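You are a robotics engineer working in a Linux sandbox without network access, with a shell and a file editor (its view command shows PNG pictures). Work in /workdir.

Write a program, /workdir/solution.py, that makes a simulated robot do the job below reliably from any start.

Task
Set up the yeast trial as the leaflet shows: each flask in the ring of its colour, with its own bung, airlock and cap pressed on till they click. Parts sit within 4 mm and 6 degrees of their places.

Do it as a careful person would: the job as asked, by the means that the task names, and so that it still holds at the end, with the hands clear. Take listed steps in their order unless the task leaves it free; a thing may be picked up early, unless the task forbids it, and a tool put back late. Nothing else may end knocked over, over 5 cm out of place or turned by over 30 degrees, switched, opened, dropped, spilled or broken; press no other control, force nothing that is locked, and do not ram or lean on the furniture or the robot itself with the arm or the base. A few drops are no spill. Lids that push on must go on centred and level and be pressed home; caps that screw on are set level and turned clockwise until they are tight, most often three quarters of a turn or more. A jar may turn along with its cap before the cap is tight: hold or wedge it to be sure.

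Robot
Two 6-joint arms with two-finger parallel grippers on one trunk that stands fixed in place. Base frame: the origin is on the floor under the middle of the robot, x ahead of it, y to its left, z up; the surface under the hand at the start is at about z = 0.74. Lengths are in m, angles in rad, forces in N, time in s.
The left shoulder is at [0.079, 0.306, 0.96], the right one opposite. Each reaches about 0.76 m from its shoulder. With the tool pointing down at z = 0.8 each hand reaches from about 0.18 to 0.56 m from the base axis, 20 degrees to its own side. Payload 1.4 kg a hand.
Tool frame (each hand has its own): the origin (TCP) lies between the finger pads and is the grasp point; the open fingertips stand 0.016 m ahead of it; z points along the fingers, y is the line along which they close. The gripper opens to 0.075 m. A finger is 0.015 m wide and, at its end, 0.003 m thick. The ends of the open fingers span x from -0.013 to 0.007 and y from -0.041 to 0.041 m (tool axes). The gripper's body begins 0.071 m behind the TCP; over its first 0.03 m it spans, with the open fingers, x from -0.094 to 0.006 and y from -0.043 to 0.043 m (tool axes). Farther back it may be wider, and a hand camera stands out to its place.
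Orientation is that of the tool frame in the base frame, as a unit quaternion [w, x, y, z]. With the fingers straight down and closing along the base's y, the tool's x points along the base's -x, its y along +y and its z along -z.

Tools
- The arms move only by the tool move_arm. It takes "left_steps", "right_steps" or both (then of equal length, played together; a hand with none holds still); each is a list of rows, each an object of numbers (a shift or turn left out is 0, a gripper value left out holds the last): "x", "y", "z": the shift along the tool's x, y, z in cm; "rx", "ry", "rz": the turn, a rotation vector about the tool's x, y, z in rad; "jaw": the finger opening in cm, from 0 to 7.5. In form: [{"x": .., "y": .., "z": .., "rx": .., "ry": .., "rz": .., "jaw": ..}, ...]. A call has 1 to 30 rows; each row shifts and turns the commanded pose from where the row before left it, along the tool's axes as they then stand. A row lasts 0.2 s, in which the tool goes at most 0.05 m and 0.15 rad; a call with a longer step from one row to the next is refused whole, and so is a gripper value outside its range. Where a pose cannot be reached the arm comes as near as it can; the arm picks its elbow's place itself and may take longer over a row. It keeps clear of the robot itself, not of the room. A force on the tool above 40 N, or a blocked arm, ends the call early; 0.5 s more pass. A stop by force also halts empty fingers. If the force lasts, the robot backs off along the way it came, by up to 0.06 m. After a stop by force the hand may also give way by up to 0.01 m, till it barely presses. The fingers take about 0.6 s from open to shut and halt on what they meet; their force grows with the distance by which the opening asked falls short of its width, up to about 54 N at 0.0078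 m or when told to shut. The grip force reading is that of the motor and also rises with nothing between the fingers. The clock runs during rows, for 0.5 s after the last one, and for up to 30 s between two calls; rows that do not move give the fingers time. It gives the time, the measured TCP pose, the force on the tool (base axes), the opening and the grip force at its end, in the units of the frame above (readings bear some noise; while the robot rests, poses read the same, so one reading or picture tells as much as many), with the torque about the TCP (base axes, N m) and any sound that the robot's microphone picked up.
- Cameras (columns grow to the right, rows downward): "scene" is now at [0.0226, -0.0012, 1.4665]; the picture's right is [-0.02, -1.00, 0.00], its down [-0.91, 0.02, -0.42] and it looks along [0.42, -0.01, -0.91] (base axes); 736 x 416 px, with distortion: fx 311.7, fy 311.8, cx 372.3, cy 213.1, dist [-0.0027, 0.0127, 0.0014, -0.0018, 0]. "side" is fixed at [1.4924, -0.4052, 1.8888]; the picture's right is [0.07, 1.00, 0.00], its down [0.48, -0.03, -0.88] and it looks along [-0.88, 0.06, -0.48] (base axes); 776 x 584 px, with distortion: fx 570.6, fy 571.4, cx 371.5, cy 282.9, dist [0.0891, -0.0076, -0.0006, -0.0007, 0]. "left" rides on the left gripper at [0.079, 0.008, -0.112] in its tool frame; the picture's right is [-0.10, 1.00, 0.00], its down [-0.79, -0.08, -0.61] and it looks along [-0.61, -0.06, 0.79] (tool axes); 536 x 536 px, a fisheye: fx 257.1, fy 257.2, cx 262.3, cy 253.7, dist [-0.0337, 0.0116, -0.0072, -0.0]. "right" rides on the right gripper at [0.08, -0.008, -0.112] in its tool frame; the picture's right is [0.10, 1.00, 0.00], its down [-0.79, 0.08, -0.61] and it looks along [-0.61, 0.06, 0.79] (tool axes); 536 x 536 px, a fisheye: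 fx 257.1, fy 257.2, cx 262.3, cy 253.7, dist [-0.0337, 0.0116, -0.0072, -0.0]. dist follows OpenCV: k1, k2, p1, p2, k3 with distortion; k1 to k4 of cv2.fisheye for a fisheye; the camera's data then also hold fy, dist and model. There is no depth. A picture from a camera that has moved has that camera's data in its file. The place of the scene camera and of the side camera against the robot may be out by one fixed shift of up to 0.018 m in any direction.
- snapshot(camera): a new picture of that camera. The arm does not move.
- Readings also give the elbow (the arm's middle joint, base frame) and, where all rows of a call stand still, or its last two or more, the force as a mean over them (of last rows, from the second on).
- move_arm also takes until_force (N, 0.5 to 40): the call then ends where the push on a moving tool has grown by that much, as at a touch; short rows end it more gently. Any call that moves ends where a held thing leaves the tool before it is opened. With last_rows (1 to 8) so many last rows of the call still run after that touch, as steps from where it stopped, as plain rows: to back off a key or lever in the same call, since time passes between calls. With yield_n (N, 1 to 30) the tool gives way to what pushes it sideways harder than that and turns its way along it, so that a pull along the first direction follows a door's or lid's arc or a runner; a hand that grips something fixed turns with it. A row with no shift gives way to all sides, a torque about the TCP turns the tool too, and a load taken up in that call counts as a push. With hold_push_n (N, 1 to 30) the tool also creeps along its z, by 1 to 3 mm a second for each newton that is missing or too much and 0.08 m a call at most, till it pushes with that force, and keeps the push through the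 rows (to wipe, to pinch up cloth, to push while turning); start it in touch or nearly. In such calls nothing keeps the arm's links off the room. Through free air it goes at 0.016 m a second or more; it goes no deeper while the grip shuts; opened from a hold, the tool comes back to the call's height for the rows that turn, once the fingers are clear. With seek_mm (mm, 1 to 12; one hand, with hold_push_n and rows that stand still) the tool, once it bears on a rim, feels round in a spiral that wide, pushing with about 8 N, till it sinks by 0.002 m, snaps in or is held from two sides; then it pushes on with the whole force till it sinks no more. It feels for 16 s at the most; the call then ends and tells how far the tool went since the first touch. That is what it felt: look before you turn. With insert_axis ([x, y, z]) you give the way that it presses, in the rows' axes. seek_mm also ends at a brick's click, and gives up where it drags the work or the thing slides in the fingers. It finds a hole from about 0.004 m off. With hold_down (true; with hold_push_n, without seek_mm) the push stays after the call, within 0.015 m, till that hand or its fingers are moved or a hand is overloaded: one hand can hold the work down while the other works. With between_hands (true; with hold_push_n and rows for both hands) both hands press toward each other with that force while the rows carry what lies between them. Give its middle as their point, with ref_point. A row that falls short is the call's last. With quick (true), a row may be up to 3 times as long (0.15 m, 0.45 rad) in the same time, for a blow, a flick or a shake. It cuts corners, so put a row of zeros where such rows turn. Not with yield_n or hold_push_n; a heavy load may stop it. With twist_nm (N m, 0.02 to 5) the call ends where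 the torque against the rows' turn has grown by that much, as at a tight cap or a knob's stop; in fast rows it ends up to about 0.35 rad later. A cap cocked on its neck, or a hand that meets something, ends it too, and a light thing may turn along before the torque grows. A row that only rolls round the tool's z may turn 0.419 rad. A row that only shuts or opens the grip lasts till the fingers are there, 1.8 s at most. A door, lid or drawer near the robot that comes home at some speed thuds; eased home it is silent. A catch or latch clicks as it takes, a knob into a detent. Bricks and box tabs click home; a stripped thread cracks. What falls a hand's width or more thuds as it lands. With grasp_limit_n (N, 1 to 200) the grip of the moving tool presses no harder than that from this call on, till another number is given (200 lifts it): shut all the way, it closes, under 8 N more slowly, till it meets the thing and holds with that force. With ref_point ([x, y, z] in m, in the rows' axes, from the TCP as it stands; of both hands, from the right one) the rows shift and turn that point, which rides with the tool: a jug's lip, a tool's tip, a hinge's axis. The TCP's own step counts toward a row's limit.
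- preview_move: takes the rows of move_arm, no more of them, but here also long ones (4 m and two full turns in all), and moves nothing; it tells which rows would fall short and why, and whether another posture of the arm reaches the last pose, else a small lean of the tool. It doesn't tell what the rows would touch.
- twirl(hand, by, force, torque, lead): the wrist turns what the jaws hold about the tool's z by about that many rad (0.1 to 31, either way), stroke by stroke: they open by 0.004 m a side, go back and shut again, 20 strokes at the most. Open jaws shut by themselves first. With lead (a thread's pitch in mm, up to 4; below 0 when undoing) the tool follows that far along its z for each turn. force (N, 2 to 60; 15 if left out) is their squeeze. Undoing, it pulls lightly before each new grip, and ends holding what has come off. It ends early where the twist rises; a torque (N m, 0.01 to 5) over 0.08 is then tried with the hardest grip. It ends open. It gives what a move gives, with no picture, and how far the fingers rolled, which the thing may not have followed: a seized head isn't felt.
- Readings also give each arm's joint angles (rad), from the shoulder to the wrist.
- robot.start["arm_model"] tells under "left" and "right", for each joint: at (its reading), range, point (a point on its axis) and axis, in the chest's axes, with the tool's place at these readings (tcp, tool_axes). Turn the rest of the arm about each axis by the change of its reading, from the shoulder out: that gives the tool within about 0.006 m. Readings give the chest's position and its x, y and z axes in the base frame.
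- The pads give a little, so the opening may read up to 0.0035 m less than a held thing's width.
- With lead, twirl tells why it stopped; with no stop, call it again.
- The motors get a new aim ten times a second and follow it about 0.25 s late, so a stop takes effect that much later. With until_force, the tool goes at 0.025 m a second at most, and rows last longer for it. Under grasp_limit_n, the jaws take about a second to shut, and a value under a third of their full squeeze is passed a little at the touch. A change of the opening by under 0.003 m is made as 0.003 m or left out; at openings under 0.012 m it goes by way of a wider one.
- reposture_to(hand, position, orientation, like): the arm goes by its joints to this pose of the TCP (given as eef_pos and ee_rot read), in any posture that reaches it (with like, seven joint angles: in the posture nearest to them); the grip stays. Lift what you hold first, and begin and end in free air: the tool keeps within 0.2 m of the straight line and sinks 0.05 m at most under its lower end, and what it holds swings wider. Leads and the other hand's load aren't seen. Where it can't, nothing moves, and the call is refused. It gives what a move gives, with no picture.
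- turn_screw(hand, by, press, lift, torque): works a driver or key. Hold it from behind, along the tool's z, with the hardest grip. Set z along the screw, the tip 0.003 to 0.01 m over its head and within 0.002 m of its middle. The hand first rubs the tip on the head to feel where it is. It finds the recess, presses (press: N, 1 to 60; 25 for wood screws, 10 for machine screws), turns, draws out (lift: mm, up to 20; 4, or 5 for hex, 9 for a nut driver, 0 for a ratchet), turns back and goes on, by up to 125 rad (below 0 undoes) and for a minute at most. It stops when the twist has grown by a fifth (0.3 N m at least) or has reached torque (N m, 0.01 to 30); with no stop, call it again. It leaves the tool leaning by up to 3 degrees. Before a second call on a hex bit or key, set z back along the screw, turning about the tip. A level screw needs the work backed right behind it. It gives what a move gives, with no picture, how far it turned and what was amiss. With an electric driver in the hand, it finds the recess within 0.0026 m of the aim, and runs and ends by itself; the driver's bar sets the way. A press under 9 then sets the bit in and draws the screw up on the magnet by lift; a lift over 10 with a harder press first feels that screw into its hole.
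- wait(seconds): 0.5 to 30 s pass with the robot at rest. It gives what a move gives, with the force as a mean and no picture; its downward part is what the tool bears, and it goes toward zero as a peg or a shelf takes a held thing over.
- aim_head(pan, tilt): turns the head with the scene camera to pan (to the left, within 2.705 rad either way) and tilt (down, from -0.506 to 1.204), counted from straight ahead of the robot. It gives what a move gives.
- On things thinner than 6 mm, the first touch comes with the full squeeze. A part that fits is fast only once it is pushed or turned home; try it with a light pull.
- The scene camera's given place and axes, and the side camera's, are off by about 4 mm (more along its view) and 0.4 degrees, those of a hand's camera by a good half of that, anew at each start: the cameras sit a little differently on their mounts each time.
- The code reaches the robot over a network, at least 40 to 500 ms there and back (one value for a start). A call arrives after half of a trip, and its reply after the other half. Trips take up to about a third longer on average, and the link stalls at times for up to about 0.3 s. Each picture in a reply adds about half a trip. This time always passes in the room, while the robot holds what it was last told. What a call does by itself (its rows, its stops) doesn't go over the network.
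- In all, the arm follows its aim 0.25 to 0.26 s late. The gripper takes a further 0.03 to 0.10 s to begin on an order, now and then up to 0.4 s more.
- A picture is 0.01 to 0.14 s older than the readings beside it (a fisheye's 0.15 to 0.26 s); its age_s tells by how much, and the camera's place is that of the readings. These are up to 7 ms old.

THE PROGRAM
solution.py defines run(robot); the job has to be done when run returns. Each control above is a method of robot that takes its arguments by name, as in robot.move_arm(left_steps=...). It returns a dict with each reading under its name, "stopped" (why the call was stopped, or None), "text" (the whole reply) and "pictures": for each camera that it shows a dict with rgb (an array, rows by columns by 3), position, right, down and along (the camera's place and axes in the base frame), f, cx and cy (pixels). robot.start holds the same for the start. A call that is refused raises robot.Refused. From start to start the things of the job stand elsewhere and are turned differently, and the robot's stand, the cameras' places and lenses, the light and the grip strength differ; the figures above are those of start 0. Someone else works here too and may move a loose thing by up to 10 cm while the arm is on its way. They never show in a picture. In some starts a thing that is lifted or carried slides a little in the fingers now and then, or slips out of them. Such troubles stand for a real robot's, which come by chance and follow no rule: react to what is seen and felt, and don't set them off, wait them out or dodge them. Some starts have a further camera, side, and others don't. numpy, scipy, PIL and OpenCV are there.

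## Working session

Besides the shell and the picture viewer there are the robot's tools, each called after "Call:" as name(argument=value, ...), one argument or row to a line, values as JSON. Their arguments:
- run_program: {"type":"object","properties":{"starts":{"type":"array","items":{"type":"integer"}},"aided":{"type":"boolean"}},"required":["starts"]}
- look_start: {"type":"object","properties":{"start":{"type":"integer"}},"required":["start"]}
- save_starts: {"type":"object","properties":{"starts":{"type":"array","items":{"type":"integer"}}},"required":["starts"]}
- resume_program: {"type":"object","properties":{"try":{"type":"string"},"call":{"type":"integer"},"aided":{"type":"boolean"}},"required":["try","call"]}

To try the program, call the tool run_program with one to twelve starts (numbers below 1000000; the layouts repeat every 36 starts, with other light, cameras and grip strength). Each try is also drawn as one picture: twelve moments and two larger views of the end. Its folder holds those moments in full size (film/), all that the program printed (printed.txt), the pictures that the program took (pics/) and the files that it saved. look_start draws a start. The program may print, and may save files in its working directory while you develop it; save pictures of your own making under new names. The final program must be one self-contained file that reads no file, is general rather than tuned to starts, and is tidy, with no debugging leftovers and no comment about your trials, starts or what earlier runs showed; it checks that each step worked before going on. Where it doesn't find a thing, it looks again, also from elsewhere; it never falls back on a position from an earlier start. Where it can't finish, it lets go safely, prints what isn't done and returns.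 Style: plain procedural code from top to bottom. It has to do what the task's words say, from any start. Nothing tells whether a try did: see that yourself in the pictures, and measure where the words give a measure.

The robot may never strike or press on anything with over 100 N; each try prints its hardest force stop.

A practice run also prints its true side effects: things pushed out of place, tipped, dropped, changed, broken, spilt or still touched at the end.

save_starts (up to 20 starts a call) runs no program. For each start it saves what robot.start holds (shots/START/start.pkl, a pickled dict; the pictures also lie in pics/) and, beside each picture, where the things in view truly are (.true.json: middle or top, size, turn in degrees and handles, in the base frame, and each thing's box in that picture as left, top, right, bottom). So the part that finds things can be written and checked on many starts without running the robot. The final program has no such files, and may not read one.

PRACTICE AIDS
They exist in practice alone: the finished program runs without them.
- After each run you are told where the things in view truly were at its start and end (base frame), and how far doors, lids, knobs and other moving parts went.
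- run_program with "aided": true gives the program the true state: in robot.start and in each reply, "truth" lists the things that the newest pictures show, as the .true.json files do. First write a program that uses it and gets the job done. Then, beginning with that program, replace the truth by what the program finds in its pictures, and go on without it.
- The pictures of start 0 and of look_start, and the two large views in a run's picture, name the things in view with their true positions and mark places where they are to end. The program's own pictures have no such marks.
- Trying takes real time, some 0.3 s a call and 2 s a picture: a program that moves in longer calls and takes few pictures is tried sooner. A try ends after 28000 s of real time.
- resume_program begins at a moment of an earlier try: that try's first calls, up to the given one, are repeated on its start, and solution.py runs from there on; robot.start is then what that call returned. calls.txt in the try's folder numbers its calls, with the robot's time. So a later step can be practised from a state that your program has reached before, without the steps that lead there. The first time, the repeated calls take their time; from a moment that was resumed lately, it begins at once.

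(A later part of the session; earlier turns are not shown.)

```bash
cd /workdir && cat src/e_move.py src/g_plan.py
```

```text
# ---------------------------------------------------------------- room and motion

def finger_balls():
    """Balls (x, y, z, radius) that fill the +y finger of a shut gripper."""
    balls = []
    for z in (14.4, 11, 7, 2, -5, -14, -26, -40, -56):
        radius, back = 1.5 + (16 - z) / 8, -11 - (16 - z) * 0.92
        balls += [(x, radius, z, radius) for x in np.linspace(6.5 - radius, back + radius, 4)]
    return np.array(balls) * MM


FINGER = finger_balls()
PALM = np.array([(x, y, -76, 9) for x in (-88, -58, -29, 0) for y in (-48, -16, 16, 48)]
                + [(x, y, -94, 24) for x in (-75, -15) for y in (-33, 33)] + [(15, 0, -122, 14), (45, 0, -128, 14)]) * MM
WRIST = np.array([(-46, 0, z, 34) for z in (-115, -145, -175, -200)] + [(84, 0, -123, 23), (-110, 0, -170, 38)]) * MM
HAND_BALLS = 2 * len(FINGER) + len(PALM)


def robot_balls(w, hand, q, gap):
    """Centres (for each row of joint angles) and radii of balls that fill an arm."""
    finger = FINGER + [0, gap / 2, 0, 0]
    balls = np.vstack([finger, finger * [1, -1, 1, 1], PALM, WRIST])
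    p, axes, joints, _ = true_chain(w, hand, q)
    share = np.linspace(0, 1, 5)[:, None]
    links = [joints[:, i, None] * (1 - share) + joints[:, i + 1, None] * share for i in (1, 2)]
    centres = np.concatenate([p[:, None] + balls[:, :3] @ np.swapaxes(axes, 1, 2), links[0][:, 2:], links[1][:, 1:]], 1)
    return centres, np.r_[balls[:, 3], np.full(7, 0.05)]


def box(low, high, origin=np.zeros(3), frame=np.eye(3)):
    return origin + frame @ np.add(low, high) / 2, frame, np.subtract(high, low) / 2, False


def drum(p, axis, radius, bottom, top):
    return p + axis * (bottom + top) / 2, frame_of(axis), np.array([radius, radius, (top - bottom) / 2]), True


def solids_of(w, hand=None, without=()):
    """Everything that a hand has to keep off, as boxes and cylinders."""
    solids = list(w["blocks"])
    rings = [pose_of(w, thing)[0] for thing in known_things(w) if thing["kind"] == "ring"]
    if rings:
        along = rings[2] - rings[0]
        solids.append(box((-0.142, -0.057, -0.03), (0.142, 0.057, PLATE - RING_LEVEL), rings[1], spin(2, np.arctan2(along[1], along[0]))))
    for thing in known_things(w):
        if not any(thing is other for other in without) and (not hand or thing["hand"] != hand):
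            solids += [drum(*pose_of(w, thing), *row) for row in BULK[thing["kind"]]]
    if hand:
        centres, radii = robot_balls(w, OTHER[hand], w["q"][OTHER[hand]][None], w["gap"][OTHER[hand]])
        kept = []
        for centre, radius in list(zip(centres[0], radii + 0.025))[::-1]:
            if all(np.linalg.norm(centre - other) + radius > size + 0.015 for other, size in kept):
                kept.append((centre, radius))
        solids += [drum(centre, UP, 0.9 * radius, -0.9 * radius, 0.9 * radius) for centre, radius in kept]
    return solids


def clearance(centres, radii, solids):
    """For each row of balls, the least distance to the solids (up to 4 cm)."""
    room = np.full(len(centres), 0.04)
    if not len(centres):
        return room
    low, high = centres.min(0) - radii[:, None] - 0.04, centres.max(0) + radii[:, None] + 0.04
    for middle, frame, half, is_round in solids:
        extent = np.abs(frame) @ half
        near = ((low < middle + extent) & (high > middle - extent)).all(1)
        if near.any():
            local = np.abs((centres[:, near] - middle) @ frame)
            if is_round:
                local[..., 0] = local[..., 1] = np.hypot(local[..., 0], local[..., 1])
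            beyond = (local - half)[..., int(is_round):]
            distance = np.linalg.norm(np.maximum(beyond, 0), axis=-1) + np.minimum(beyond.max(-1), 0)
            room = np.minimum(room, (distance - radii[near]).min(1))
    return room


def held_by(w, hand):
    return next((thing for thing in known_things(w) if thing["hand"] == hand), None)


def part_balls(kind, p, axis):
    """Balls along a part's axis that about fill it."""
    rows = [(z, r) for r, bottom, top in BULK[kind] for z in np.linspace(bottom + min(r, top - bottom) / 2, top - min(r, top - bottom) / 2, 2)]
    heights, radii = np.array(rows).T
    return p[..., None, :] + heights[:, None] * axis[..., None, :], radii


def room_along(w, hand, q, solids):
    """Clearance of an arm and its load at each row of joint angles; negative where a flask would lean."""
    room = clearance(*robot_balls(w, hand, q, w["gap"][hand]), solids)
    load = held_by(w, hand)
    if load:
        p, axis = pose_of(w, load, {hand: q})
        room = np.minimum(room, clearance(*part_balls(load["kind"], p, axis), solids))
        if load["kind"] == "flask":
            room[axis[:, 2] < min(np.cos(14 * DEG), pose_of(w, load)[1][2] - 0.01)] = -1
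    return room


def send(w, hand, aims, jaw=None, **options):
    """Commands the joint angles row by row; tells whether all rows ran as asked."""
    before = w["aim"][hand] - w["read"][hand]
    for first in range(0, len(aims), 30):
        chunk = np.vstack([w["aim"][hand], aims[first:first + 30]])
        p, axes = chain(hand, chunk)[:2]
        steps = np.c_[np.einsum("nij,ni->nj", axes[:-1], np.diff(p, axis=0)) * 100,
                      np.einsum("nij,ni->nj", axes[:-1], turn_between(axes[:-1], axes[1:]))]
        rows = [dict(zip(("x", "y", "z", "rx", "ry", "rz"), step.tolist())) for step in steps]
        if jaw is not None:
            rows[0]["jaw"] = 100 * float(np.clip(jaw, 0, 0.075))
        reply = w["robot"].move_arm(**{hand + "_steps": rows}, **options)
        take_reading(w, reply)
        if reply["stopped"] or "as far as" in reply["text"] or "would meet" in reply["text"]:
            w["aim"][hand], w["drag"][hand] = w["read"][hand], np.zeros(6)
            return False
        w["aim"][hand] = chunk[-1]
    w["drag"][hand] = np.clip(w["drag"][hand] + w["aim"][hand] - w["read"][hand] - before, -JOINT_DRAG, JOINT_DRAG)
    return True


def follow(w, hand, joints, pace, jaw=None, **options):
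    """Moves along densely given joint angles at about pace (m) a row, leading each joint by its friction."""
    p, axes = chain(hand, joints)[:2]
    effort = np.max([np.linalg.norm(np.diff(p, axis=0), axis=1) / pace,
                     np.linalg.norm(turn_between(axes[:-1], axes[1:]), axis=1) / np.minimum(0.115, 6 * pace),
                     np.abs(np.diff(joints, axis=0)).max(1) / 0.14], 0)
    done = np.r_[0, np.cumsum(effort + 1e-9)]
    weights = np.ones(int(done[-1]) + 2)
    weights[[0, -1]] = 0.5
    marks = np.cumsum(weights) / weights.sum() * done[-1]
    aims = np.stack([np.interp(marks, done, column) for column in joints.T], 1)
    last = joints[-1] - joints[max(0, np.searchsorted(done, done[-1] - 2) - 1)]
    urge = np.clip(last / (0.06 * DEG), -1, 1)
    extra = np.abs(urge) * (np.sign(urge) * 0.8 * JOINT_DRAG - w["drag"][hand])
    aims += w["aim"][hand] - w["q"][hand] + extra * np.minimum(1, np.arange(1, len(aims) + 1) / 2)[:, None]
    return send(w, hand, aims, jaw, **options)


def straight_joints(w, hand, p, axes):
    """Joint angles along the straight line from the tool's present pose, and their least margin."""
    here, now = tool_pose(w, hand)
    share = np.linspace(0, 1, 12)[:, None]
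    joints, margin = solve_joints(w, hand, here + share * (p - here), turn(share * turn_between(now, axes)) @ now)
    return joints + w["q"][hand] - joints[0], margin[1:].min()


def glide(w, hand, p, axes, pace=0.012, jaw=None, **options):
    """Takes the tool straight to a pose; tells whether it went without a stop."""
    joints, margin = straight_joints(w, hand, p, axes)
    if margin < -0.04:
        raise Trouble("a straight move is out of reach")
    return follow(w, hand, joints, pace, jaw, **options)


def settle(w, hand, p, axes, tolerance=0.6 * MM):
    """Works off what the soft joints leave of a move."""
    for _ in range(4):
        here, now = tool_pose(w, hand)
        if np.linalg.norm(p - here) < tolerance and np.linalg.norm(turn_between(now, axes)) < 15 * tolerance:
            return
        glide(w, hand, p, axes, 0.006)


def joint_line(start, end):
    return np.linspace(start, end, 3 + int(np.abs(end - start).max() / 0.03))


def waypoints(w, hand, ends):
    """Postures above and around both ends of a way."""
    count = 40
    p, axes = [np.repeat(v, count, 0) for v in true_chain(w, hand, ends)[:2]]
    wide = np.tile(np.clip(np.arange(count) - 9, 0, 20) / 20, len(ends))
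    swing, twist, pull, lift = w["rng"].uniform([-1, -1, 0, 0.03], [1, 1, 0.3, 0.27], (len(p), 4)).T
    out = np.einsum("nij,nj->ni", spin(2, swing * wide), p - shoulder(hand))
    out[:, :2] *= 1 - pull[:, None] * np.minimum(1, 0.3 + wide)[:, None]
    axes = spin(2, (swing + twist) * wide) @ axes
    joints, margin = solve_joints(w, hand, shoulder(hand) + out + lift[:, None] * UP, axes)
    return joints[margin > 0.03]


def plan_way(w, hand, goal):
    """Joint angles of a free way to the goal, with the clearance at each; None if there is none."""
    solids = solids_of(w, hand)
    ends = np.array([w["q"][hand], goal])
    end_points, end_room = chain(hand, ends)[0], room_along(w, hand, ends, solids)
    extra = np.vstack([waypoints(w, hand, ends), REST[hand]])
    nodes = np.vstack([ends, extra[room_along(w, hand, extra, solids) > 0.02]])
    lengths = np.linalg.norm((nodes[:, None] - nodes) * [1, 1, 0.8, 0.4, 0.4, 0.3], axis=2) + 0.15
    rooms = {}
    for _ in range(150):
        came_from = dijkstra(lengths, indices=1, return_predecessors=True)[1]
        if came_from[0] < 0:
            break
        route = [0]
        while route[-1] != 1:
            route.append(came_from[route[-1]])
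        legs = list(zip(route, route[1:]))
        for a, b in legs:
            if (a, b) not in rooms:
                line = joint_line(nodes[a], nodes[b])
                rooms[a, b] = room_along(w, hand, line, solids)
                away = np.linalg.norm(chain(hand, line)[0][:, None] - end_points, axis=2)
                if (rooms[a, b] < np.minimum(0.022, (end_room - 0.002 + 0.12 * away).min(1))).any():
                    lengths[a, b] = lengths[b, a] = np.inf
                    break
        else:
            return (np.vstack([joint_line(nodes[a], nodes[b]) for a, b in legs]), np.concatenate([rooms[leg] for leg in legs]))
    return None


def travel(w, hand, goal, jaw=None):
    """Takes an arm to a posture, around everything known."""
    load = held_by(w, hand)
    for _ in range(3):
        way = plan_way(w, hand, goal)
        if way:
            pace = np.clip(way[1][1:], 0.008, 0.026 if load and load["kind"] == "flask" else 0.04)
            if follow(w, hand, way[0], pace, jaw):
                return
            if load:
                break
    raise Trouble("no free way for the %s arm" % hand)


# ---------------------------------------------------------------- choosing grips

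def base_of(w, thing):
    """The part that a part goes into or onto."""
    return w["things"][(("ring",) + ORDER)[ORDER.index(thing["kind"])], thing["colour"]]


def seat_of(w, thing):
    """Where a part's middle and axis are once it is home."""
    p, axis = pose_of(w, base_of(w, thing))
    return p + SEAT[thing["kind"]] * axis, axis


def grips_of(kind):
    """Ways to hold a part across its axis: its middle and axis in the tool frame, and a cost."""
    angle, rank = [v.ravel() for v in np.meshgrid(np.arange(-135, 136, 7.5) * DEG, range(len(GRIP_FEET[kind])))]
    height = np.array(GRIP_FEET[kind])[rank] + 0.008 * np.abs(np.cos(angle)) + 0.009 * np.abs(np.sin(angle))
    axis = UP @ tool_axes(0, angle)
    return PINCH - height[:, None] * axis, axis, 0.4 * rank


def holding_poses(middle, own_axis, p, axis, spins):
    """Tool poses, for each grip and each spin about the axis, at which a held part has this pose."""
    y = unit([0, 1, 0] - own_axis[:, 1:2] * own_axis)
    axes = frame_of(axis) @ spin(2, spins) @ np.stack([np.cross(y, own_axis), y, own_axis], 1)[:, None]
    return p - np.einsum("ksij,kj->ksi", axes, middle), axes


def rate_grips(w, hand, thing, grips, p, axis):
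    """For each grip of a part at this pose: the least cost, and the spin and opening that give it."""
    lying = abs(axis[2]) < 0.7
    rolls = np.array([0, -10, 10, -20, 20, -30, 30]) * DEG
    spins = np.r_[rolls, rolls + np.pi] if lying else np.arange(0, 360, 10) * DEG
    tool, axes = holding_poses(*grips[:2], p, axis, spins)
    shifts = [0 * tool, -0.02 * axes[..., 2], -BACK_OFF * axes[..., 2], 0 * tool + 0.02 * UP, 0 * tool + LIFT * UP]
    joints, margin = solve_joints(w, hand, tool + np.array(shifts), axes)
    margin = margin.min(0)
    usable = (margin > 0.04) & (axes[..., 2, 2] < 0.2)
    gaps = WIDTH[thing["kind"]] + np.array(SIDE_ROOM)
    cost = np.full((len(gaps),) + usable.shape, np.inf)
    own = [drum(p, axis, *row) for row in BULK[thing["kind"]]]
    solids = solids_of(w, hand, [thing])
    under = [clearance((p - 0.004 * UP)[None, None], np.zeros(1), [s])[0] < 0.04 and np.linalg.norm((s[0] - p)[:2]) < 0.005
             or s[0][2] + s[2][2] < BOARD + 0.001 for s in solids]
    firm, loose = [[s for s, below in zip(solids, under) if below == wanted] for wanted in (True, False)]
    for n, gap in enumerate(gaps):
        q = joints[:, usable]
        centres, radii = robot_balls(w, hand, q.reshape(-1, 6), gap)
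        centres = centres.reshape(*q.shape[:2], len(radii), 3).swapaxes(0, 1).reshape(q.shape[1], len(q) * len(radii), 3)
        body = np.tile(np.arange(len(radii)) >= 2 * len(FINGER), len(q))
        radii = np.tile(radii + np.minimum(0.35 * (radii - radii.min()), 0.008), len(q))
        free = (clearance(centres, radii, firm) > 0.3 * MM) & (clearance(centres[:, body], radii[body], own) > 0)
        room = np.full(len(free), -1.0)
        room[free] = clearance(centres[free], radii, loose)
        cost[n][usable] = np.where(room > -3 * MM, 2.5 * np.exp(-np.maximum(room, -0.01) / 0.003) + 0.3 * np.exp(-room / 0.015) + 0.35 * n, np.inf)
    cost += 0.06 / np.maximum(margin, 0.04) + (6 * axes[..., 2, 1] ** 2 if lying else 0)
    cost = cost.swapaxes(0, 1).reshape(len(tool), -1)
    best = cost.argmin(1)
    return cost.min(1), spins[best % len(spins)], gaps[best // len(spins)]


def seating_cost(kind, own_axis):
    """Pressing is surest along the fingers, and the camera sees best from the side."""
    angle = np.arctan2(-own_axis[:, 0], -own_axis[:, 2])
    return np.where(angle < 0, 2, 0.2 if kind == "flask" else 1) * (angle / (np.pi / 2)) ** 2


def free_spots(w, thing):
    """Poses on the boards and between them where a part can be put down, with much room around."""
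    kind = thing["kind"]
    middles = np.array([p for p, _ in w["boards"]])
    low, high = middles.min(0) - [0.12, 0.1, 0], middles.max(0) + [0.12, 0.1, 0]
    solids = [s for s in solids_of(w, None, [thing]) if s[0][2] + s[2][2] > BOARD + 0.001]
    size = max(BULK[kind][:, 0].max(), 0.043 if kind == "airlock" else 0)
    spots = []
    for x, y in itertools.product(np.arange(max(low[0], 0.26), high[0], 0.025), np.arange(low[1], high[1], 0.025)):
        floor, level = floor_at(w, np.array([x, y, BOARD]))
        p = np.array([x, y, floor])
        room = clearance(p[None, None] + 0.012 * UP, np.array([size]), solids)[0]
        if level > size + 0.004 and room > 0.008:
            spots.append((room, p))
    chosen = []
    for room, p in sorted(spots, key=lambda spot: 0.03 * np.linalg.norm(spot[1][:2] - [0.4, 0]) - spot[0]):
        if all(np.linalg.norm(p - other) > 0.06 for other in chosen):
            chosen.append(p)
    poses = [(p - BULK[kind][0, 1] * UP, UP) for p in chosen if kind != "airlock"]
    if kind == "airlock" or pose_of(w, thing)[1][2] < -0.7:
        poses += [(p + (WIDTH[kind] / 2 + 0.5 * MM) * UP, spin(2, a)[:, 0]) for p in chosen for a in np.arange(0, 360, 30) * DEG]
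    return poses


def best_move(w, hand, thing, grips, taking, goal, extra):
    """The cheapest way for a hand to take a part and bring it to a goal pose."""
    keep = np.flatnonzero(np.isfinite(taking[0] + extra))
    if not len(keep):
        return dict(cost=np.inf)
    cost = taking[0][keep] + grips[2][keep] + extra[keep] + rate_grips(w, hand, thing, [g[keep] for g in grips], *goal)[0]
    k = keep[cost.argmin()]
    return dict(cost=cost.min(), hand=hand, thing=thing, grip=[g[k:k + 1] for g in grips], spin=taking[1][k], gap=taking[2][k], goal=goal)


def plan_move(w, thing):
    """The next move of a part: to its seat, or else to a spot from which that can be done."""
    kind, grips = thing["kind"], grips_of(thing["kind"])
    taking = {hand: rate_grips(w, hand, thing, grips, *pose_of(w, thing)) for hand in HANDS}
    seating = {hand: rate_grips(w, hand, thing, grips, *seat_of(w, thing))[0] + seating_cost(kind, grips[1]) for hand in HANDS}
    best = min((best_move(w, hand, thing, grips, taking[hand], seat_of(w, thing), seating_cost(kind, grips[1])) for hand in HANDS), key=lambda m: m["cost"])
    best["goal"] = None
    floor_cost = DETOUR + min(t[0].min() for t in taking.values()) + min(s.min() for s in seating.values())
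    if best["cost"] < floor_cost + 1 or not np.isfinite(floor_cost):
        return best
    routes = []
    for goal in free_spots(w, thing):
        costs = {hand: rough_costs(w, hand, grips, goal) for hand in HANDS}
        first, second = [min(HANDS, key=lambda hand: (costs[hand] + known[hand]).min()) for known in ({h: taking[h][0] for h in HANDS}, seating)]
        routes.append(((costs[first] + taking[first][0]).min() + (costs[second] + seating[second]).min(), first, second, goal))
    for rough, first, second, goal in sorted(routes, key=lambda route: route[0] + w["rng"].uniform(0, 0.15))[:12]:
        if rough + DETOUR < best["cost"] - 0.2:
            keep = np.isfinite(seating[second])
            onward = (rate_grips(w, second, thing, [g[keep] for g in grips], *goal)[0] + seating[second][keep]).min()
            move = best_move(w, first, thing, grips, taking[first], goal, np.full(len(grips[0]), onward + DETOUR))
            best = min(best, move, key=lambda m: m["cost"])
    return best


def rough_costs(w, hand, grips, goal):
    """As the costs of rate_grips(), by reach and by the camera's height alone."""
    spins = np.array([0, np.pi]) if abs(goal[1][2]) < 0.7 else np.arange(0, 360, 20) * DEG
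    tool, axes = holding_poses(*grips[:2], *goal, spins)
    margin = solve_joints(w, hand, np.array([tool, tool + LIFT * UP]), axes)[1].min(0)
    lowest = np.min([tool[..., 2] + axes[..., 2, :] @ ball[:3] - ball[3] for ball in np.vstack([WRIST, PALM[:1]])], 0)
    return np.where((margin > 0.04) & (lowest > BOARD + 0.01), 0.06 / np.maximum(margin, 0.04), np.inf).min(1)
```

```bash
cd /workdir && cat src/f_find.py; cat solution.py off.py ed.py t4.py
```

```text
# ---------------------------------------------------------------- finding things

def plan_points(height, cell=CELL):
    """The work area as a grid of points; rows go along x and columns along y."""
    x, y = np.meshgrid(np.arange(AREA[0], AREA[1], cell), np.arange(AREA[2], AREA[3], cell), indexing="ij")
    return np.stack([x, y, np.full_like(x, height)], -1)


def flatten(view, images, points):
    """A view's images laid on a level grid, and how well it sees each point."""
    pixels = pixels_of(view, points)
    line = view["eye"] - points
    distance = np.linalg.norm(line, axis=-1)
    seen = (sample(view["robot"], pixels, cv2.INTER_NEAREST) > distance) & (distance < 0.6)
    return [sample(image, pixels) for image in images], (seen * line[..., 2] / distance ** 4).astype(np.float32)


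def stencil(inside, outside):
    """A filter that gives 1 where all of inside is coloured and none of outside."""
    return (inside / inside.sum() - outside / outside.sum()).astype(np.float32)


def peaks(response, count, least, apart):
    response, found = response.copy(), []
    while len(found) < count and response.max() > least:
        row, column = np.unravel_index(response.argmax(), response.shape)
        found.append((row, column))
        cv2.circle(response, (int(column), int(row)), int(apart), -9, -1)
    return found


def spot_rings(view):
    """Where one view shows the rings, by colour, if they are spaced as on the carrier."""
    points = plan_points(RING_LEVEL + 0.007)
    maps, weight = flatten(view, [view["tint"][colour] for colour in COLOURS], points)
    radius = np.hypot(*np.mgrid[-22:23, -22:23]) * CELL
    shape = stencil(np.abs(radius - 0.04) < 0.006, (radius < 0.024) | (np.abs(radius - 0.06) < 0.004))
    spots = {}
    for colour, tint in zip(COLOURS, maps):
        response = cv2.filter2D(tint * (weight > 0), -1, shape) * (cv2.blur((weight > 0) * 1.0, (25, 25)) > 0.8)
        for cell in peaks(response, 1, 0.25, 1):
            spots[colour] = points[cell]
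    pairs = [(a, b) for a, b in itertools.combinations(spots, 2)
             if abs(np.linalg.norm(spots[a] - spots[b]) / RING_PITCH / (COLOURS.index(b) - COLOURS.index(a)) - 1) < 0.2]
    return {colour: spots[colour] for pair in pairs for colour in pair}


def loosen_carrier(w, shift, twist):
    """Allows for the carrier having moved, with all that stands in it."""
    middle = stored_pose(w, w["things"]["ring", "yellow"])[0]
    modes = np.zeros((len(w["x"]), 3))
    for thing in known_things(w):
        if thing["kind"] == "ring" or thing["placed"]:
            modes[thing["slot"]:thing["slot"] + 3] = np.c_[np.eye(3)[:, :2] * shift, np.cross(UP, stored_pose(w, thing)[0] - middle) * twist]
    w["cov"] += modes @ modes.T


def set_rings(w, spots, shift, twist):
    order = np.array([COLOURS.index(colour) - 1 for colour in spots])
    step, middle = np.polyfit(order, np.array(list(spots.values())) * [1, 1, 0], 1)
    for n, colour in enumerate(COLOURS):
        set_thing(w, w["things"]["ring", colour], middle + (n - 1) * RING_PITCH * unit(step) + RING_LEVEL * UP, UP, 0.1 * MM, 0)
    loosen_carrier(w, shift, twist)


def sight(w, view, thing, pixel, point):
    """Updates the filter from the pixel at which a point of a part shows."""
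    set_camera(w, view)
    slopes = pixel_slopes(view, point[None])[0]
    rows = np.c_[np.cross(point, slopes), slopes] @ relative_twist(w, view, thing)
    constrain(w, rows, pixel - pixels_of(view, point), 3.0)


def find_rings(w, views):
    """Finds the carrier and ties both arms to it."""
    sightings = [(view, spot_rings(view)) for view in views]
    sightings = sorted([s for s in sightings if s[1]], key=lambda s: (-len(s[1]), np.linalg.norm(s[0]["eye"] - next(iter(s[1].values())))))
    if len({view["hand"] for view, _ in sightings}) < 2:
        return False
    set_rings(w, sightings[0][1], 0.05, 0.15)
    marks = [(view, w["things"]["ring", colour], pixels_of(view, point)) for view, spots in sightings for colour, point in spots.items()
             if np.linalg.norm(point - pose_of(w, w["things"]["ring", colour])[0]) < 0.11]
    for view, ring, pixel in marks:
        sight(w, view, ring, pixel, pose_of(w, ring)[0] + 0.007 * UP)
    set_rings(w, {colour: pose_of(w, w["things"]["ring", colour])[0] for colour in COLOURS}, 0.008, 0.03)
    for view in [view for view, _ in sightings] + views:
        observe(w, view)
    return True


def top_view(w, views, height):
    """The views merged into one picture from above, as logarithms of the colours."""
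    points = plan_points(height, FINE_CELL)
    total, weights = 0, 1e-3
    for view in views:
        level = np.log(view["picture"]["rgb"].astype(np.float32) + 8)
        (image, free), weight = flatten(view, [level, unexplained(w, view)], points)
        weight *= free + 0.001
        usual = np.median(image[weight > 0][::50], 0).mean() if weight.any() else 0
        total, weights = total + (image - usual) * weight[..., None], weights + weight[..., None]
    return points, total / weights


def best_matches(points, image, shape, size, count):
    """Places and frames at which a pattern (pieces, each an inside and an outside) fits an image best."""
    grid = np.moveaxis(np.mgrid[-size:size + 1, -size:size + 1] * FINE_CELL, 0, -1)
    best, angles = np.full(image.shape, -9, np.float32), np.zeros(image.shape)
    for angle in np.arange(-18, 18.1, 1) * DEG:
        pieces = shape(*np.moveaxis(grid @ spin(2, angle)[:2, :2], -1, 0))
        response = np.mean([np.sqrt(np.maximum(cv2.filter2D(image, -1, stencil(*piece)), 0)) for piece in pieces], 0) ** 2
        best, angles = np.maximum(best, response), np.where(response > best, angle, angles)
    return [(points[cell], spin(2, angles[cell])) for cell in peaks(best, count, 0.015, 0.26 / FINE_CELL)]


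def socket_shape(x, y):
    radii = [np.hypot(x, y + n * SOCKET_PITCH) for n in (-1, 0, 1)]
    return [(np.abs(r - 0.0105) < 0.003, (r < 0.004) + 0.2 * (np.abs(r - 0.019) < 0.002)) for r in radii]


def board_shape(x, y):
    sides = np.array([x, y, -x, -y]) - np.tile(BOARD_HALF, 2)[:, None, None] + 0.003
    beyond = sides.max(0)
    return [((np.abs(beyond) < 0.003) & (side == beyond), (np.abs(np.abs(beyond) - 0.012) < 0.003) & (side == beyond)) for side in sides]


def leaflet_shape(x, y):
    beyond = np.maximum(-x, np.abs(y) - LEAFLET_HALF)
    return [((beyond < 0) & (x < 0.025), (np.abs(beyond - 0.014) < 0.012) & (x < 0.025))]


def find_rack(w, views):
    points, image = top_view(w, views, SOCKET_TOP)
    for p, frame in best_matches(points, image[..., 1], socket_shape, 52, 1):
        w["sockets"] = [p + n * SOCKET_PITCH * frame[:, 1] for n in (-1, 0, 1)]
        w["rack"] = [drum(top, UP, 0.0155, -0.03, 0) for top in w["sockets"]]
        w["rack"].append(box((-0.021, -0.116, -0.04), (0.021, 0.116, RACK - SOCKET_TOP), p, frame))


def find_furniture(w, views):
    """Finds the boards and the leaflet, and notes what the hands must keep off."""
    points, image = top_view(w, views, BOARD)
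    on_table = cv2.erode(cv2.medianBlur(np.uint8(image[..., 1] > -0.55), 31) * image.any(-1), np.ones((7, 7)))
    lines = np.clip(cv2.GaussianBlur(image[..., 1], (0, 0), 3) - image[..., 1], 0, 0.1) * on_table
    white = np.clip(0.3 - image[..., 0] + image[..., 2], 0, 0.3) * (image[..., 2] > 0) * (points[..., 0] > 0.4)
    leaflets = best_matches(points + [0.005, 0, TABLE - BOARD], white.astype(np.float32), leaflet_shape, 122, 1)
    w["boards"] = best_matches(points + [0.002, 0, -BOARD], lines, board_shape, 110, 2)
    w["blocks"] = fixed_blocks() + w["rack"]
    w["blocks"] += [box((0, -0.22, -0.02), (0.12, 0.22, 0.31), p, frame @ spin(1, LEAFLET_LEAN)) for p, frame in leaflets]
    for p, frame in w["boards"]:
        w["blocks"].append(box(np.r_[-BOARD_HALF, TABLE - 0.02], np.r_[BOARD_HALF, BOARD], p, frame))
        for edge in np.vstack([np.diag(BOARD_HALF - 0.002), -np.diag(BOARD_HALF - 0.002)]):
            half = np.where(edge == 0, BOARD_HALF, 0.004)
            w["blocks"].append(box(np.r_[edge - half, TABLE - 0.02], np.r_[edge + half, BOARD_RIM], p, frame))
    return len(w["boards"]) == 2 and bool(leaflets)


def fixed_blocks():
    """The table, the robot's own stand, and what lies beyond the work area."""
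    return [box((0.1, -1, 0.5), (1.2, 1, TABLE)), box((-0.4, -0.5, 0.77), (0.165, 0.5, 0.855)),
            box((0.1, -1, 0.5), (1.2, AREA[2] + 0.02, 0.89)), drum(np.array([-0.05, 0, 0.85]), UP, 0.06, 0, 0.7),
            *[drum(shoulder(hand), UP, 0.055, -0.11, 0.03) for hand in HANDS]]


def floor_at(w, p):
    """Height of the board or the table under a point, and how far that surface stays level."""
    beyond = min([(np.abs((p - middle) @ frame)[:2] - BOARD_HALF).max() for middle, frame in w["boards"]], default=1)
    return (BOARD, -beyond - 0.005) if beyond < 0 else (TABLE, beyond)


def stand(w, thing, floor):
    """Tells the filter that a part stands level on a floor, if it looks so."""
    p, axis = stored_pose(w, thing)
    miss = floor - BULK[thing["kind"]][0, 1] - p[2]
    if abs(miss) < 0.005 and axis[2] > 0.985:
        constrain(w, state_rows(w, thing)[2:5], np.r_[miss, -axis[:2]], np.array([0.4 * MM, 0.4 * DEG, 0.4 * DEG]))


def stand_all(w, things):
    for thing in things:
        p = stored_pose(w, thing)[0]
        floor, level = floor_at(w, p)
        if level > (0.034 if thing["kind"] == "flask" else 0.02) and all(np.linalg.norm((p - s)[:2]) > 0.05 for s in w["sockets"]):
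            stand(w, thing, floor)


def unexplained(w, view):
    """The pixels of a view that no known part covers."""
    free = np.ones(view["robot"].shape, np.float32)
    angles = np.linspace(0, 2 * np.pi, 17)
    for kind, _, p, frame in scene_of(w, view).values():
        circles = [p + np.c_[r * np.cos(angles), r * np.sin(angles), np.full(17, z)] @ frame.T for r, z in SOLID[kind]]
        pixels = pixels_of(view, np.array(circles)).clip(-999, 999).astype(np.int32)
        if (p - view["eye"]) @ view["axes"][:, 2] < 0.03:
            continue
        if kind == "ring":
            cv2.polylines(free, list(pixels), True, 0, 5)
        else:
            cv2.fillConvexPoly(free, cv2.convexHull(pixels.reshape(-1, 2)), 0)
    return free


def colour_votes(w, views, height):
    """For each colour, the share of the views that show it at each point of a level grid."""
    points = plan_points(height)
    votes, total = 0, 1.0
    for view in views:
        maps, weight = flatten(view, [view["tint"][colour] for colour in COLOURS] + [unexplained(w, view)], points)
        weight = np.sqrt(np.maximum(weight, 0)) * maps[3]
        votes, total = votes + np.array(maps[:3]) * weight, total + weight
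    return points, dict(zip(COLOURS, votes / total))


def guesses(w, views, kinds, height):
    """Rough poses (kind, colour, middle, axis) for the missing parts, from the colours at one height."""
    if all(w["things"][key]["known"] for key in itertools.product(kinds, COLOURS)):
        return
    points, votes = colour_votes(w, views, height)
    x, y = np.mgrid[-20:21, -20:21] * CELL
    radius = np.hypot(x, y)
    headings = [np.array([np.cos(a), np.sin(a), 0]) for a in np.arange(24) * 15 * DEG]
    for colour in COLOURS:
        wanted = [kind for kind in kinds if not w["things"][kind, colour]["known"]]
        blobs = cv2.filter2D(votes[colour], -1, stencil(radius < 0.017, np.abs(radius - 0.03) < 0.003))
        for cell in peaks(blobs, 5, 0.06, 0.025 / CELL) if wanted else []:
            for kind, level, axis in STANCES["high" if height > 0.8 else "low"]:
                if kind in wanted:
                    yield from ((kind, colour, points[cell] * [1, 1, 0] + level * UP, a) for a in ([axis * UP] if axis else headings[::4]))
        if "airlock" in wanted and height < 0.8:
            responses = []
            for axis in headings:
                along, across = x * axis[0] + y * axis[1], np.abs(x * axis[1] - y * axis[0])
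                shape = across < np.interp(along, [-0.044, -0.043, -0.02, -0.005, 0.042, 0.043], [-1, 0.005, 0.005, 0.0155, 0.0155, -1])
                grown = [cv2.dilate(shape.astype(np.uint8), np.ones((n, n))) > 0 for n in (3, 7)]
                responses.append(cv2.filter2D(votes[colour], -1, stencil(shape, grown[1] & ~grown[0])))
            for cell in peaks(np.max(responses, 0), 2, 0.15, 0.02 / CELL):
                axis = headings[np.argmax([response[cell] for response in responses])]
                for shift, sign in ((0, 1), (-0.012, 1), (0.015, -1), (0.03, -1)):
                    yield "airlock", colour, points[cell] + 0.004 * UP + shift * axis, sign * axis


def fit_guess(w, views, kind, colour, p, axis):
    """Fits a rough pose to the nearest views; gives the share of outline that agrees, and the pose."""
    views = [view for view in views if sample(view["robot"], pixels_of(view, p[None]), cv2.INTER_NEAREST)[0] > 0.9 * np.linalg.norm(p - view["eye"])]
    views = sorted(views, key=lambda view: np.linalg.norm(p - view["eye"]))[:7 if kind == "flask" else 5]
    scenes = [scene_of(w, view).values() for view in views]
    start = x = np.r_[p, axis]
    cov = spread(axis, np.array([8, 8, 5]) * MM, 0.03 if abs(axis[2]) > 0.9 else 0.3)
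    for reach in (7, 5, 4, 3, 2, 2):
        p, axis = x[:3], unit(x[3:])
        seen = [find_edges(view, (kind, colour, p, frame_of(axis)), scene, reach) for view, scene in zip(views, scenes)]
        count = 25 + sum(len(edges["offset"]) for edges in seen if edges)
        seen = [edges for edges in seen if edges and edges["found"].any()]
        if sum(edges["found"].sum() for edges in seen) < 0.35 * count:
            return 0, p, axis
        twist = pose_twist(p, axis)
        h, b = [sum(terms) for terms in zip(*[edge_terms(edges, np.zeros(6), 1.5 * reach) for edges in seen])]
        information = twist.T @ h @ twist
        x = start + posterior(cov, information) @ (twist.T @ b + information @ (x - start))
    return sum(agreement(edges) * len(edges["offset"]) for edges in seen) / count, x[:3], unit(x[3:])


def overlaps(w, kind, p, axis):
    parts = [thing for thing in known_things(w) if thing["kind"] != "ring"]
    solids = [drum(*pose_of(w, thing), *row) for thing in parts for row in BULK[thing["kind"]]]
    solids += w["rack"][:3] if axis[2] < 0.9 else []
    centres, radii = part_balls(kind, p[None], axis[None])
    return clearance(centres, 0.3 * radii, solids)[0] < 0


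def find_parts(w, views, least):
    """Looks in the views for all parts that are missing; gives those found."""
    found = []
    for view in views:
        set_camera(w, view)
    for kinds, heights in ((ORDER[:1], [0.098]), (ORDER[1:], [0.01, 0.08])):
        fits = [(*fit_guess(w, views, *guess), *guess[:2]) for height in heights for guess in guesses(w, views, kinds, BOARD + height)]
        for score, p, axis, kind, colour in sorted(fits, key=lambda fit: -fit[0]):
            thing = w["things"][kind, colour]
            if score > least and not thing["known"] and not overlaps(w, kind, p, axis):
                set_thing(w, thing, p, axis, 3 * MM, 0.03 if abs(axis[2]) > 0.95 else 0.08)
                thing["score"] = score
                found.append(thing)
    return found


import sys,pickle; sys.path.insert(0,'/workdir')
from main import *
SURVEY=[(.25,.47,35,0),(.33,.42,0,0),(.44,.44,10,22),(.45,.25,-10,25),(.38,.26,30,5),(.26,.28,-15,0),(.25,.12,-60,0),(.36,.06,-15,8),(.44,.06,-25,28)]
def run(robot):
    w=new_world(robot); views=[]; T=[robot.start.get('truth')]
    w['blocks']=[box((-1,-1,0),(1,1,.9))]
    for h in HANDS: travel(w,h,REST[h])
    for h,s in HANDS.items():
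        for x,y,hd,pt in SURVEY:
            q,m=solve_joints(w,h,np.array([x,y*s,.96]),tool_axes(hd*s*DEG,pt*DEG))
            travel(w,h,q); r=robot.snapshot(camera=h); T.append(r.get('truth'))
            views.append(dict(hand=h,picture=r['pictures'][h],q=dict(w['q']),gap=dict(w['gap']),err=w['q'][h]-q,m=m))
        travel(w,h,REST[h])
    pickle.dump((robot.start,views,T),open('survey.pkl','wb'))
    if abs(robot.start['left_eef_pos'][0]-.3009)<.0003:
        p0,R0=chain('left',w['aim']['left'])[:2]; rng=np.random.default_rng(0); out=[]
        def st(p0,R0,p,R): return dict(zip(('x','y','z','rx','ry','rz'),np.r_[(p-p0)@R0*100,turn_between(R0,R)@R0].tolist()))
        while len(out)<400:
            p=rng.uniform([.15,-.1,.75],[.3,.55,.93]); p[2]=.75+(p[2]-.75)**2/.18; R=tool_axes(rng.uniform(-np.pi,np.pi),rng.uniform(-55,55)*DEG)
            q,m=solve_joints(w,'left',p,R)
            if m<0.03: continue
            c,r=robot_balls(w,'left',q[None],.075); d=clearance(c,r,[box((-1,-1,0),(.13,1,.9))])[0]
            if not -.04<d<.04: continue
            P,A=chain('left',q+np.array([0,.25,-.3,0,0,0]))[:2]
            r=robot.preview_move(left_steps=[st(p0,R0,P+[0,0,.03],A),st(P+[0,0,.03],A,p,R)]); out.append((q,r['text']))
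        pickle.dump(out,open('probe.pkl','wb'))
import pickle,sys,glob,time; sys.path.insert(0,'/workdir')
from main import *
import main
np.set_printoptions(precision=3,suppress=True,linewidth=200)
KIND={'trial flask':'flask','bored bung':'bung','airlock':'airlock','dust cap':'cap'}
def truth_of(T):
    T=max([t for t in T if t],key=lambda T:sum(t['name'] in KIND or t['name']=='flask carrier' for t in T)); out={}; cnt={}
    for t in T:
        if t['name'] in KIND:
            k=KIND[t['name']]; out[k,COLOURS[cnt.get(k,0)]]=t; cnt[k]=cnt.get(k,0)+1
        if t['name']=='flask carrier':
            y=np.radians(t['yaw'])
            for i,c in enumerate(COLOURS): out['ring',c]=dict(centre=np.array(t['centre'])+(i-1)*.0914*np.array([np.cos(y),np.sin(y),0]),tilt=0,yaw=t['yaw'])
    return out
def load(s):
    st,V,T=pickle.load(open(sorted(glob.glob(f'/workdir/runs/*_start{s}/survey.pkl'))[-1],'rb'))
    w=new_world(type('R',(),dict(start=st)))
    for v in V: v['tint']=tints(v['picture']['rgb']); set_camera(w,v); v['robot']=robot_depth(w,v)
    return w,V,T
def align(w,tr):
    "rigid xy map from my frame to truth, by the known things"
    K=[k for k in tr if w['things'][k]['known'] and k[0]!='ring'] or [k for k in tr if k[0]=='ring']
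    A=np.array([pose_of(w,w['things'][k])[0][:2] for k in K]); B=np.array([tr[k]['centre'][:2] for k in K]); wt=np.ones(len(K))
    for _ in range(6):
        a,b=np.average(A,0,wt),np.average(B,0,wt); H=((A-a).T*wt)@(B-b); th=np.arctan2(H[0,1]-H[1,0],H[0,0]+H[1,1]); R=spin(2,th)
        e=np.linalg.norm((A-a)@R[:2,:2].T+b-B,axis=1); wt=1/(1+(e/.004)**2)
    return lambda p:(p-np.r_[a,0])@R.T+np.r_[b,0],np.degrees(th),(b-a)*1000
def crop(w,v,item,half=40,k=3,reach=2,tint=False):
    kind,colour,p,frame=item; c=pixels_of(v,(p+frame[:,2]*(.04 if kind=='flask' else 0))[None])[0]
    M=np.array([[k,0,k*(half-c[0])],[0,k,k*(half-c[1])]]); src=v['picture']['rgb'][:,:,::-1]
    if tint: src=np.dstack([v['tint'][colour]*255]*3).astype(np.uint8)
    im=cv2.warpAffine(np.ascontiguousarray(src),M,(2*half*k,)*2,flags=cv2.INTER_CUBIC); e=find_edges(v,item,scene_of(w,v).values(),reach)
    if e:
        for u,o,g in zip(e['pixels'],e['offset'],e['found']): cv2.circle(im,tuple((M@np.r_[u,1]).round().astype(int).tolist()),1,(0,255,0) if g and abs(o)<1.2 else (255,0,255) if g else (0,0,0),-1)
        cv2.putText(im,f"{agreement(e):.2f}",(2,14),0,.5,(255,255,255),2)
    return im
def near(V,p,n=5):
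    V=[v for v in V if sample(v['robot'],pixels_of(v,p[None]),cv2.INTER_NEAREST)[0]>.9*np.linalg.norm(p-v['eye'])]
    return sorted(V,key=lambda v:np.linalg.norm(p-v['eye']))[:n]
def loadcal(s):
    w,V,T=load(s); w=pickle.load(open(f'/tmp/w{s}.pkl','rb'))
    for v in V: set_camera(w,v)
    return w,V,T
def mosaic(V,P,pw=2):
    tot=0;W=0
    for v in V:
        (im,),wt=flatten(v,[v['picture']['rgb'].astype(np.float32)],P); tot=tot+im*wt[...,None]**pw; W=W+wt**pw
    return tot/(W[...,None]+1e-6)
def sub(f,a,b):
    s=open('/workdir/src/'+f).read(); assert s.count(a)==1,(f,a,s.count(a)); open('/workdir/src/'+f,'w').write(s.replace(a,b))
def between(f,a,b,new):
    s=open('/workdir/src/'+f).read(); i=s.index(a); j=s.index(b,i+1) if b else len(s); open('/workdir/src/'+f,'w').write(s[:i]+new+s[j:])
from off import *
def gam(m): a=m['grip'][1][0]; return np.degrees(np.arctan2(-a[0],-a[2]))
for s in map(int,sys.argv[1:]):
    w,V,T=loadcal(s); t0=time.time(); out=f'{s}'
    for h in HANDS: w['q'][h]=REST[h]
    for k in ORDER:
        out+=' |'
        for t in sorted([w['things'][k,c] for c in COLOURS],key=lambda t:-seat_of(w,t)[0][0]):
            out+=' '
            for n in range(3):
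                m=plan_move(w,t)
                if not np.isfinite(m['cost']): out+='NONE'; break
                out+=f"{m['hand'][0].upper()}{gam(m):.0f}({m['cost']:.1f})"
                if m['goal'] is None: break
                set_thing(w,t,*m['goal'],.001,.01)
            set_thing(w,t,*seat_of(w,t),.001,.01); t['placed']=True
    print(out,f'{time.time()-t0:.0f}s',flush=True)
```

```bash
cd /workdir && head -c 900 runs/008_start0/calls.txt; echo; tail -n 3 runs/008_start0/calls.txt | cut -c1-200; ls runs | tail -n 30 | tr '\n' ' '; cat dev.py | head -30; cat t2.py; cat sheet.py
```

```text
1 2.6 s move_arm
2 5.4 s move_arm
3 7.0 s move_arm
4 7.4 s snapshot
5 9.9 s move_arm
6 10.3 s snapshot
7 12.4 s move_arm
8 12.7 s snapshot
9 15.0 s move_arm
10 15.4 s snapshot
11 18.1 s move_arm
12 18.5 s snapshot
13 21.2 s move_arm
14 21.6 s snapshot
15 24.3 s move_arm
16 24.7 s snapshot
17 27.4 s move_arm
18 27.7 s snapshot
19 29.8 s move_arm
20 30.2 s snapshot
21 34.2 s move_arm
22 35.9 s move_arm
23 36.4 s snapshot
24 38.9 s move_arm
25 39.2 s snapshot
26 41.6 s move_arm
27 41.9 s snapshot
28 44.1 s move_arm
29 44.5 s snapshot
30 47.1 s move_arm
31 47.5 s snapshot
32 50.2 s move_arm
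33 50.6 s snapshot
34 53.2 s move_arm
35 53.6 s snapshot
36 56.4 s move_arm
37 56.7 s snapshot
38 58.9 s move_arm
39 59.3 s snapshot
40 63.5 s move_arm
41 64.0 s preview_move
42 64.3 s preview_move
43 64.7 s preview_move
44 65.0 s preview_move
45 65.4 s preview_move
46 65.8 s preview_move
47 66.1 s previe
438 211.4 s preview_move
439 211.8 s preview_move
440 212.1 s preview_move
003_start0 004_start18 005_start18 005_start22 005_start30 006_start22 007_start0 008_start0 008_start1 008_start10 008_start11 008_start2 008_start3 008_start4 008_start5 008_start6 008_start7 008_start8 008_start9 import sys,pickle,time
import numpy as np
from kin import *
np.set_printoptions(precision=4,suppress=True,linewidth=200)
class D:
    def __init__(s,robot):
        s.robot=robot; s.r=robot.start; s.log=[]; s.shots=[]
        s.cmd={h:s.pose(h) for h in SIDE}
    def pose(s,h): return np.array(s.r[h+'_eef_pos']),qmat(s.r[h+'_ee_rot'])
    def rows(s,h,poses,jaw=None):
        p0,R0=s.cmd[h]; out=[]
        for p,R in poses:
            d=R0.T@(p-p0)*100; w=Rot.from_matrix(R0.T@R).as_rotvec()
            row=dict(zip(('x','y','z','rx','ry','rz'),map(float,np.r_[d,w])))
            if jaw is not None: row['jaw']=jaw*100
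            out.append(row); p0,R0=p,R
        s.cmd[h]=(p0,R0); return out
    def send(s,h,rows,**kw):
        for i in range(0,len(rows),30):
            s.r=s.robot.move_arm(**{h+'_steps':rows[i:i+30]},**kw)
            s.log.append((h,s.cmd[h],{k:v for k,v in s.r.items() if k!='pictures'}))
            ex=[l for l in s.r['text'].split('\n') if not l.startswith(('time','left_','right_','chest','head','left joints','right joints'))]
            if s.r['stopped'] or ex: print('  !',s.r['stopped'],ex)
            if s.r['stopped']: break
        return s.r
    def line(s,h,p,R=None,step=.03,jaw=None,hold=0,**kw):
        p0,R0=s.cmd[h]; R=R0 if R is None else R; p=np.array(p,float)
        w=Rot.from_matrix(R0.T@R).as_rotvec(); n=int(max(1,np.ceil(np.linalg.norm(p-p0)/step),np.ceil(np.linalg.norm(w)/.12)))
        P=[(p0+(p-p0)*t,R0@Rot.from_rotvec(w*t).as_matrix()) for t in np.arange(1,n+1)/n]
        return s.send(h,s.rows(h,P+[P[-1]]*hold,jaw),**kw)
from off import *
for s in map(int,sys.argv[1:]):
    w,V,T=load(s); tr=truth_of(T)
    for h in HANDS: calibrate_mount(w,h,[v for v in V if v['hand']==h])
    find_rings(w,V); t0=time.time(); n=[]; find_rack(w,V)
    for least in (.62,.5,.4):
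        F=find_parts(w,V,least); n.append(len(F))
        if n[-1]: [observe(w,v) for v in V]
    ok=find_furniture(w,V); stand_all(w,[t for t in known_things(w) if t['kind'] in ('flask','bung','cap')]); [observe(w,v) for v in V];  t1=time.time()
    f,th,sh=align(w,tr); out=f'{s} {t1-t0:.0f}s {n}'
    for k in ORDER:
        out+=' | '
        for c in COLOURS:
            t=w['things'][k,c]
            if not t['known']: out+=' MISSING'; continue
            p,a=pose_of(w,t); e=(f(p)-tr[k,c]['centre'])*1000; ti=np.degrees(np.arccos(a[2]))
            out+=(f" {e.round().astype(int)}{ti:.0f}/{tr[k,c]['tilt']}" if abs(e).max()>3 or abs(ti-tr[k,c]['tilt'])>6 else '')
    al=sum([t or [] for t in T],[]); yaw=lambda F:np.degrees(np.arctan2(F[1,0],F[0,0]))+th; out+=f' {ok}'
    for p,F in w['boards']:
        b=min([t for t in al if t['name']=='parts board'],key=lambda t:np.linalg.norm(t['centre']-f(p))); out+=f" B{((f(p)-b['centre'])[:2]*1000).round()}{yaw(F)-b['yaw']-90:.0f}"
    b=[t for t in al if t['name']=='parts board' and t['size'][2]>.03][0]; out+=f" S{(((f(w['sockets'][1])-b['centre'])@spin(2,(b['yaw']+90)*DEG))[:2]*1000).round()}"
    b=[t for t in al if t['name']=='leaflet'][0]; L=w['blocks'][10]; p=L[0]-L[1]@[.06,0,.145]; out+=f" L{(((f(p)-b['centre'])@spin(2,(b['yaw']+90)*DEG))[:2]*1000).round()}{yaw(L[1])-b['yaw']-90:.0f}"
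    K=[k for k in tr if k[0] in('cap','flask')]; A=np.array([f(pose_of(w,w['things'][k])[0])[:2] for k in K]); B=np.array([tr[k]['centre'][:2] for k in K]); out+=f" scale {np.sqrt(((A-A.mean(0))**2).sum()/((B-B.mean(0))**2).sum()):.4f} {th:.1f} {sh.round()}"
    print(out)
    pickle.dump(w|dict(robot=None),open(f'/tmp/w{s}.pkl','wb'))
import pickle,sys,numpy as np,cv2
def sheet(ims,name,cols=3,size=None):
    ims=[cv2.resize(i,size,interpolation=cv2.INTER_AREA) if size else i for i in ims]
    while len(ims)%cols: ims.append(np.zeros_like(ims[0]))
    cv2.imwrite(name,np.vstack([np.hstack(ims[i:i+cols]) for i in range(0,len(ims),cols)]))
def lab(im,t,sc=.6): cv2.putText(im,t,(5,20),0,sc,(0,255,0),2); return im
if __name__=='__main__':
    sh,_=pickle.load(open(sys.argv[1]+'/data.pkl','rb')); idx=[int(a) for a in sys.argv[2].split(',')] if len(sys.argv)>2 else range(len(sh))
    sheet([lab(sh[i]['pic']['rgb'][:,:,::-1].copy(),f"{i} {sh[i]['tag']}") for i in idx],'view/s.png',3)
```

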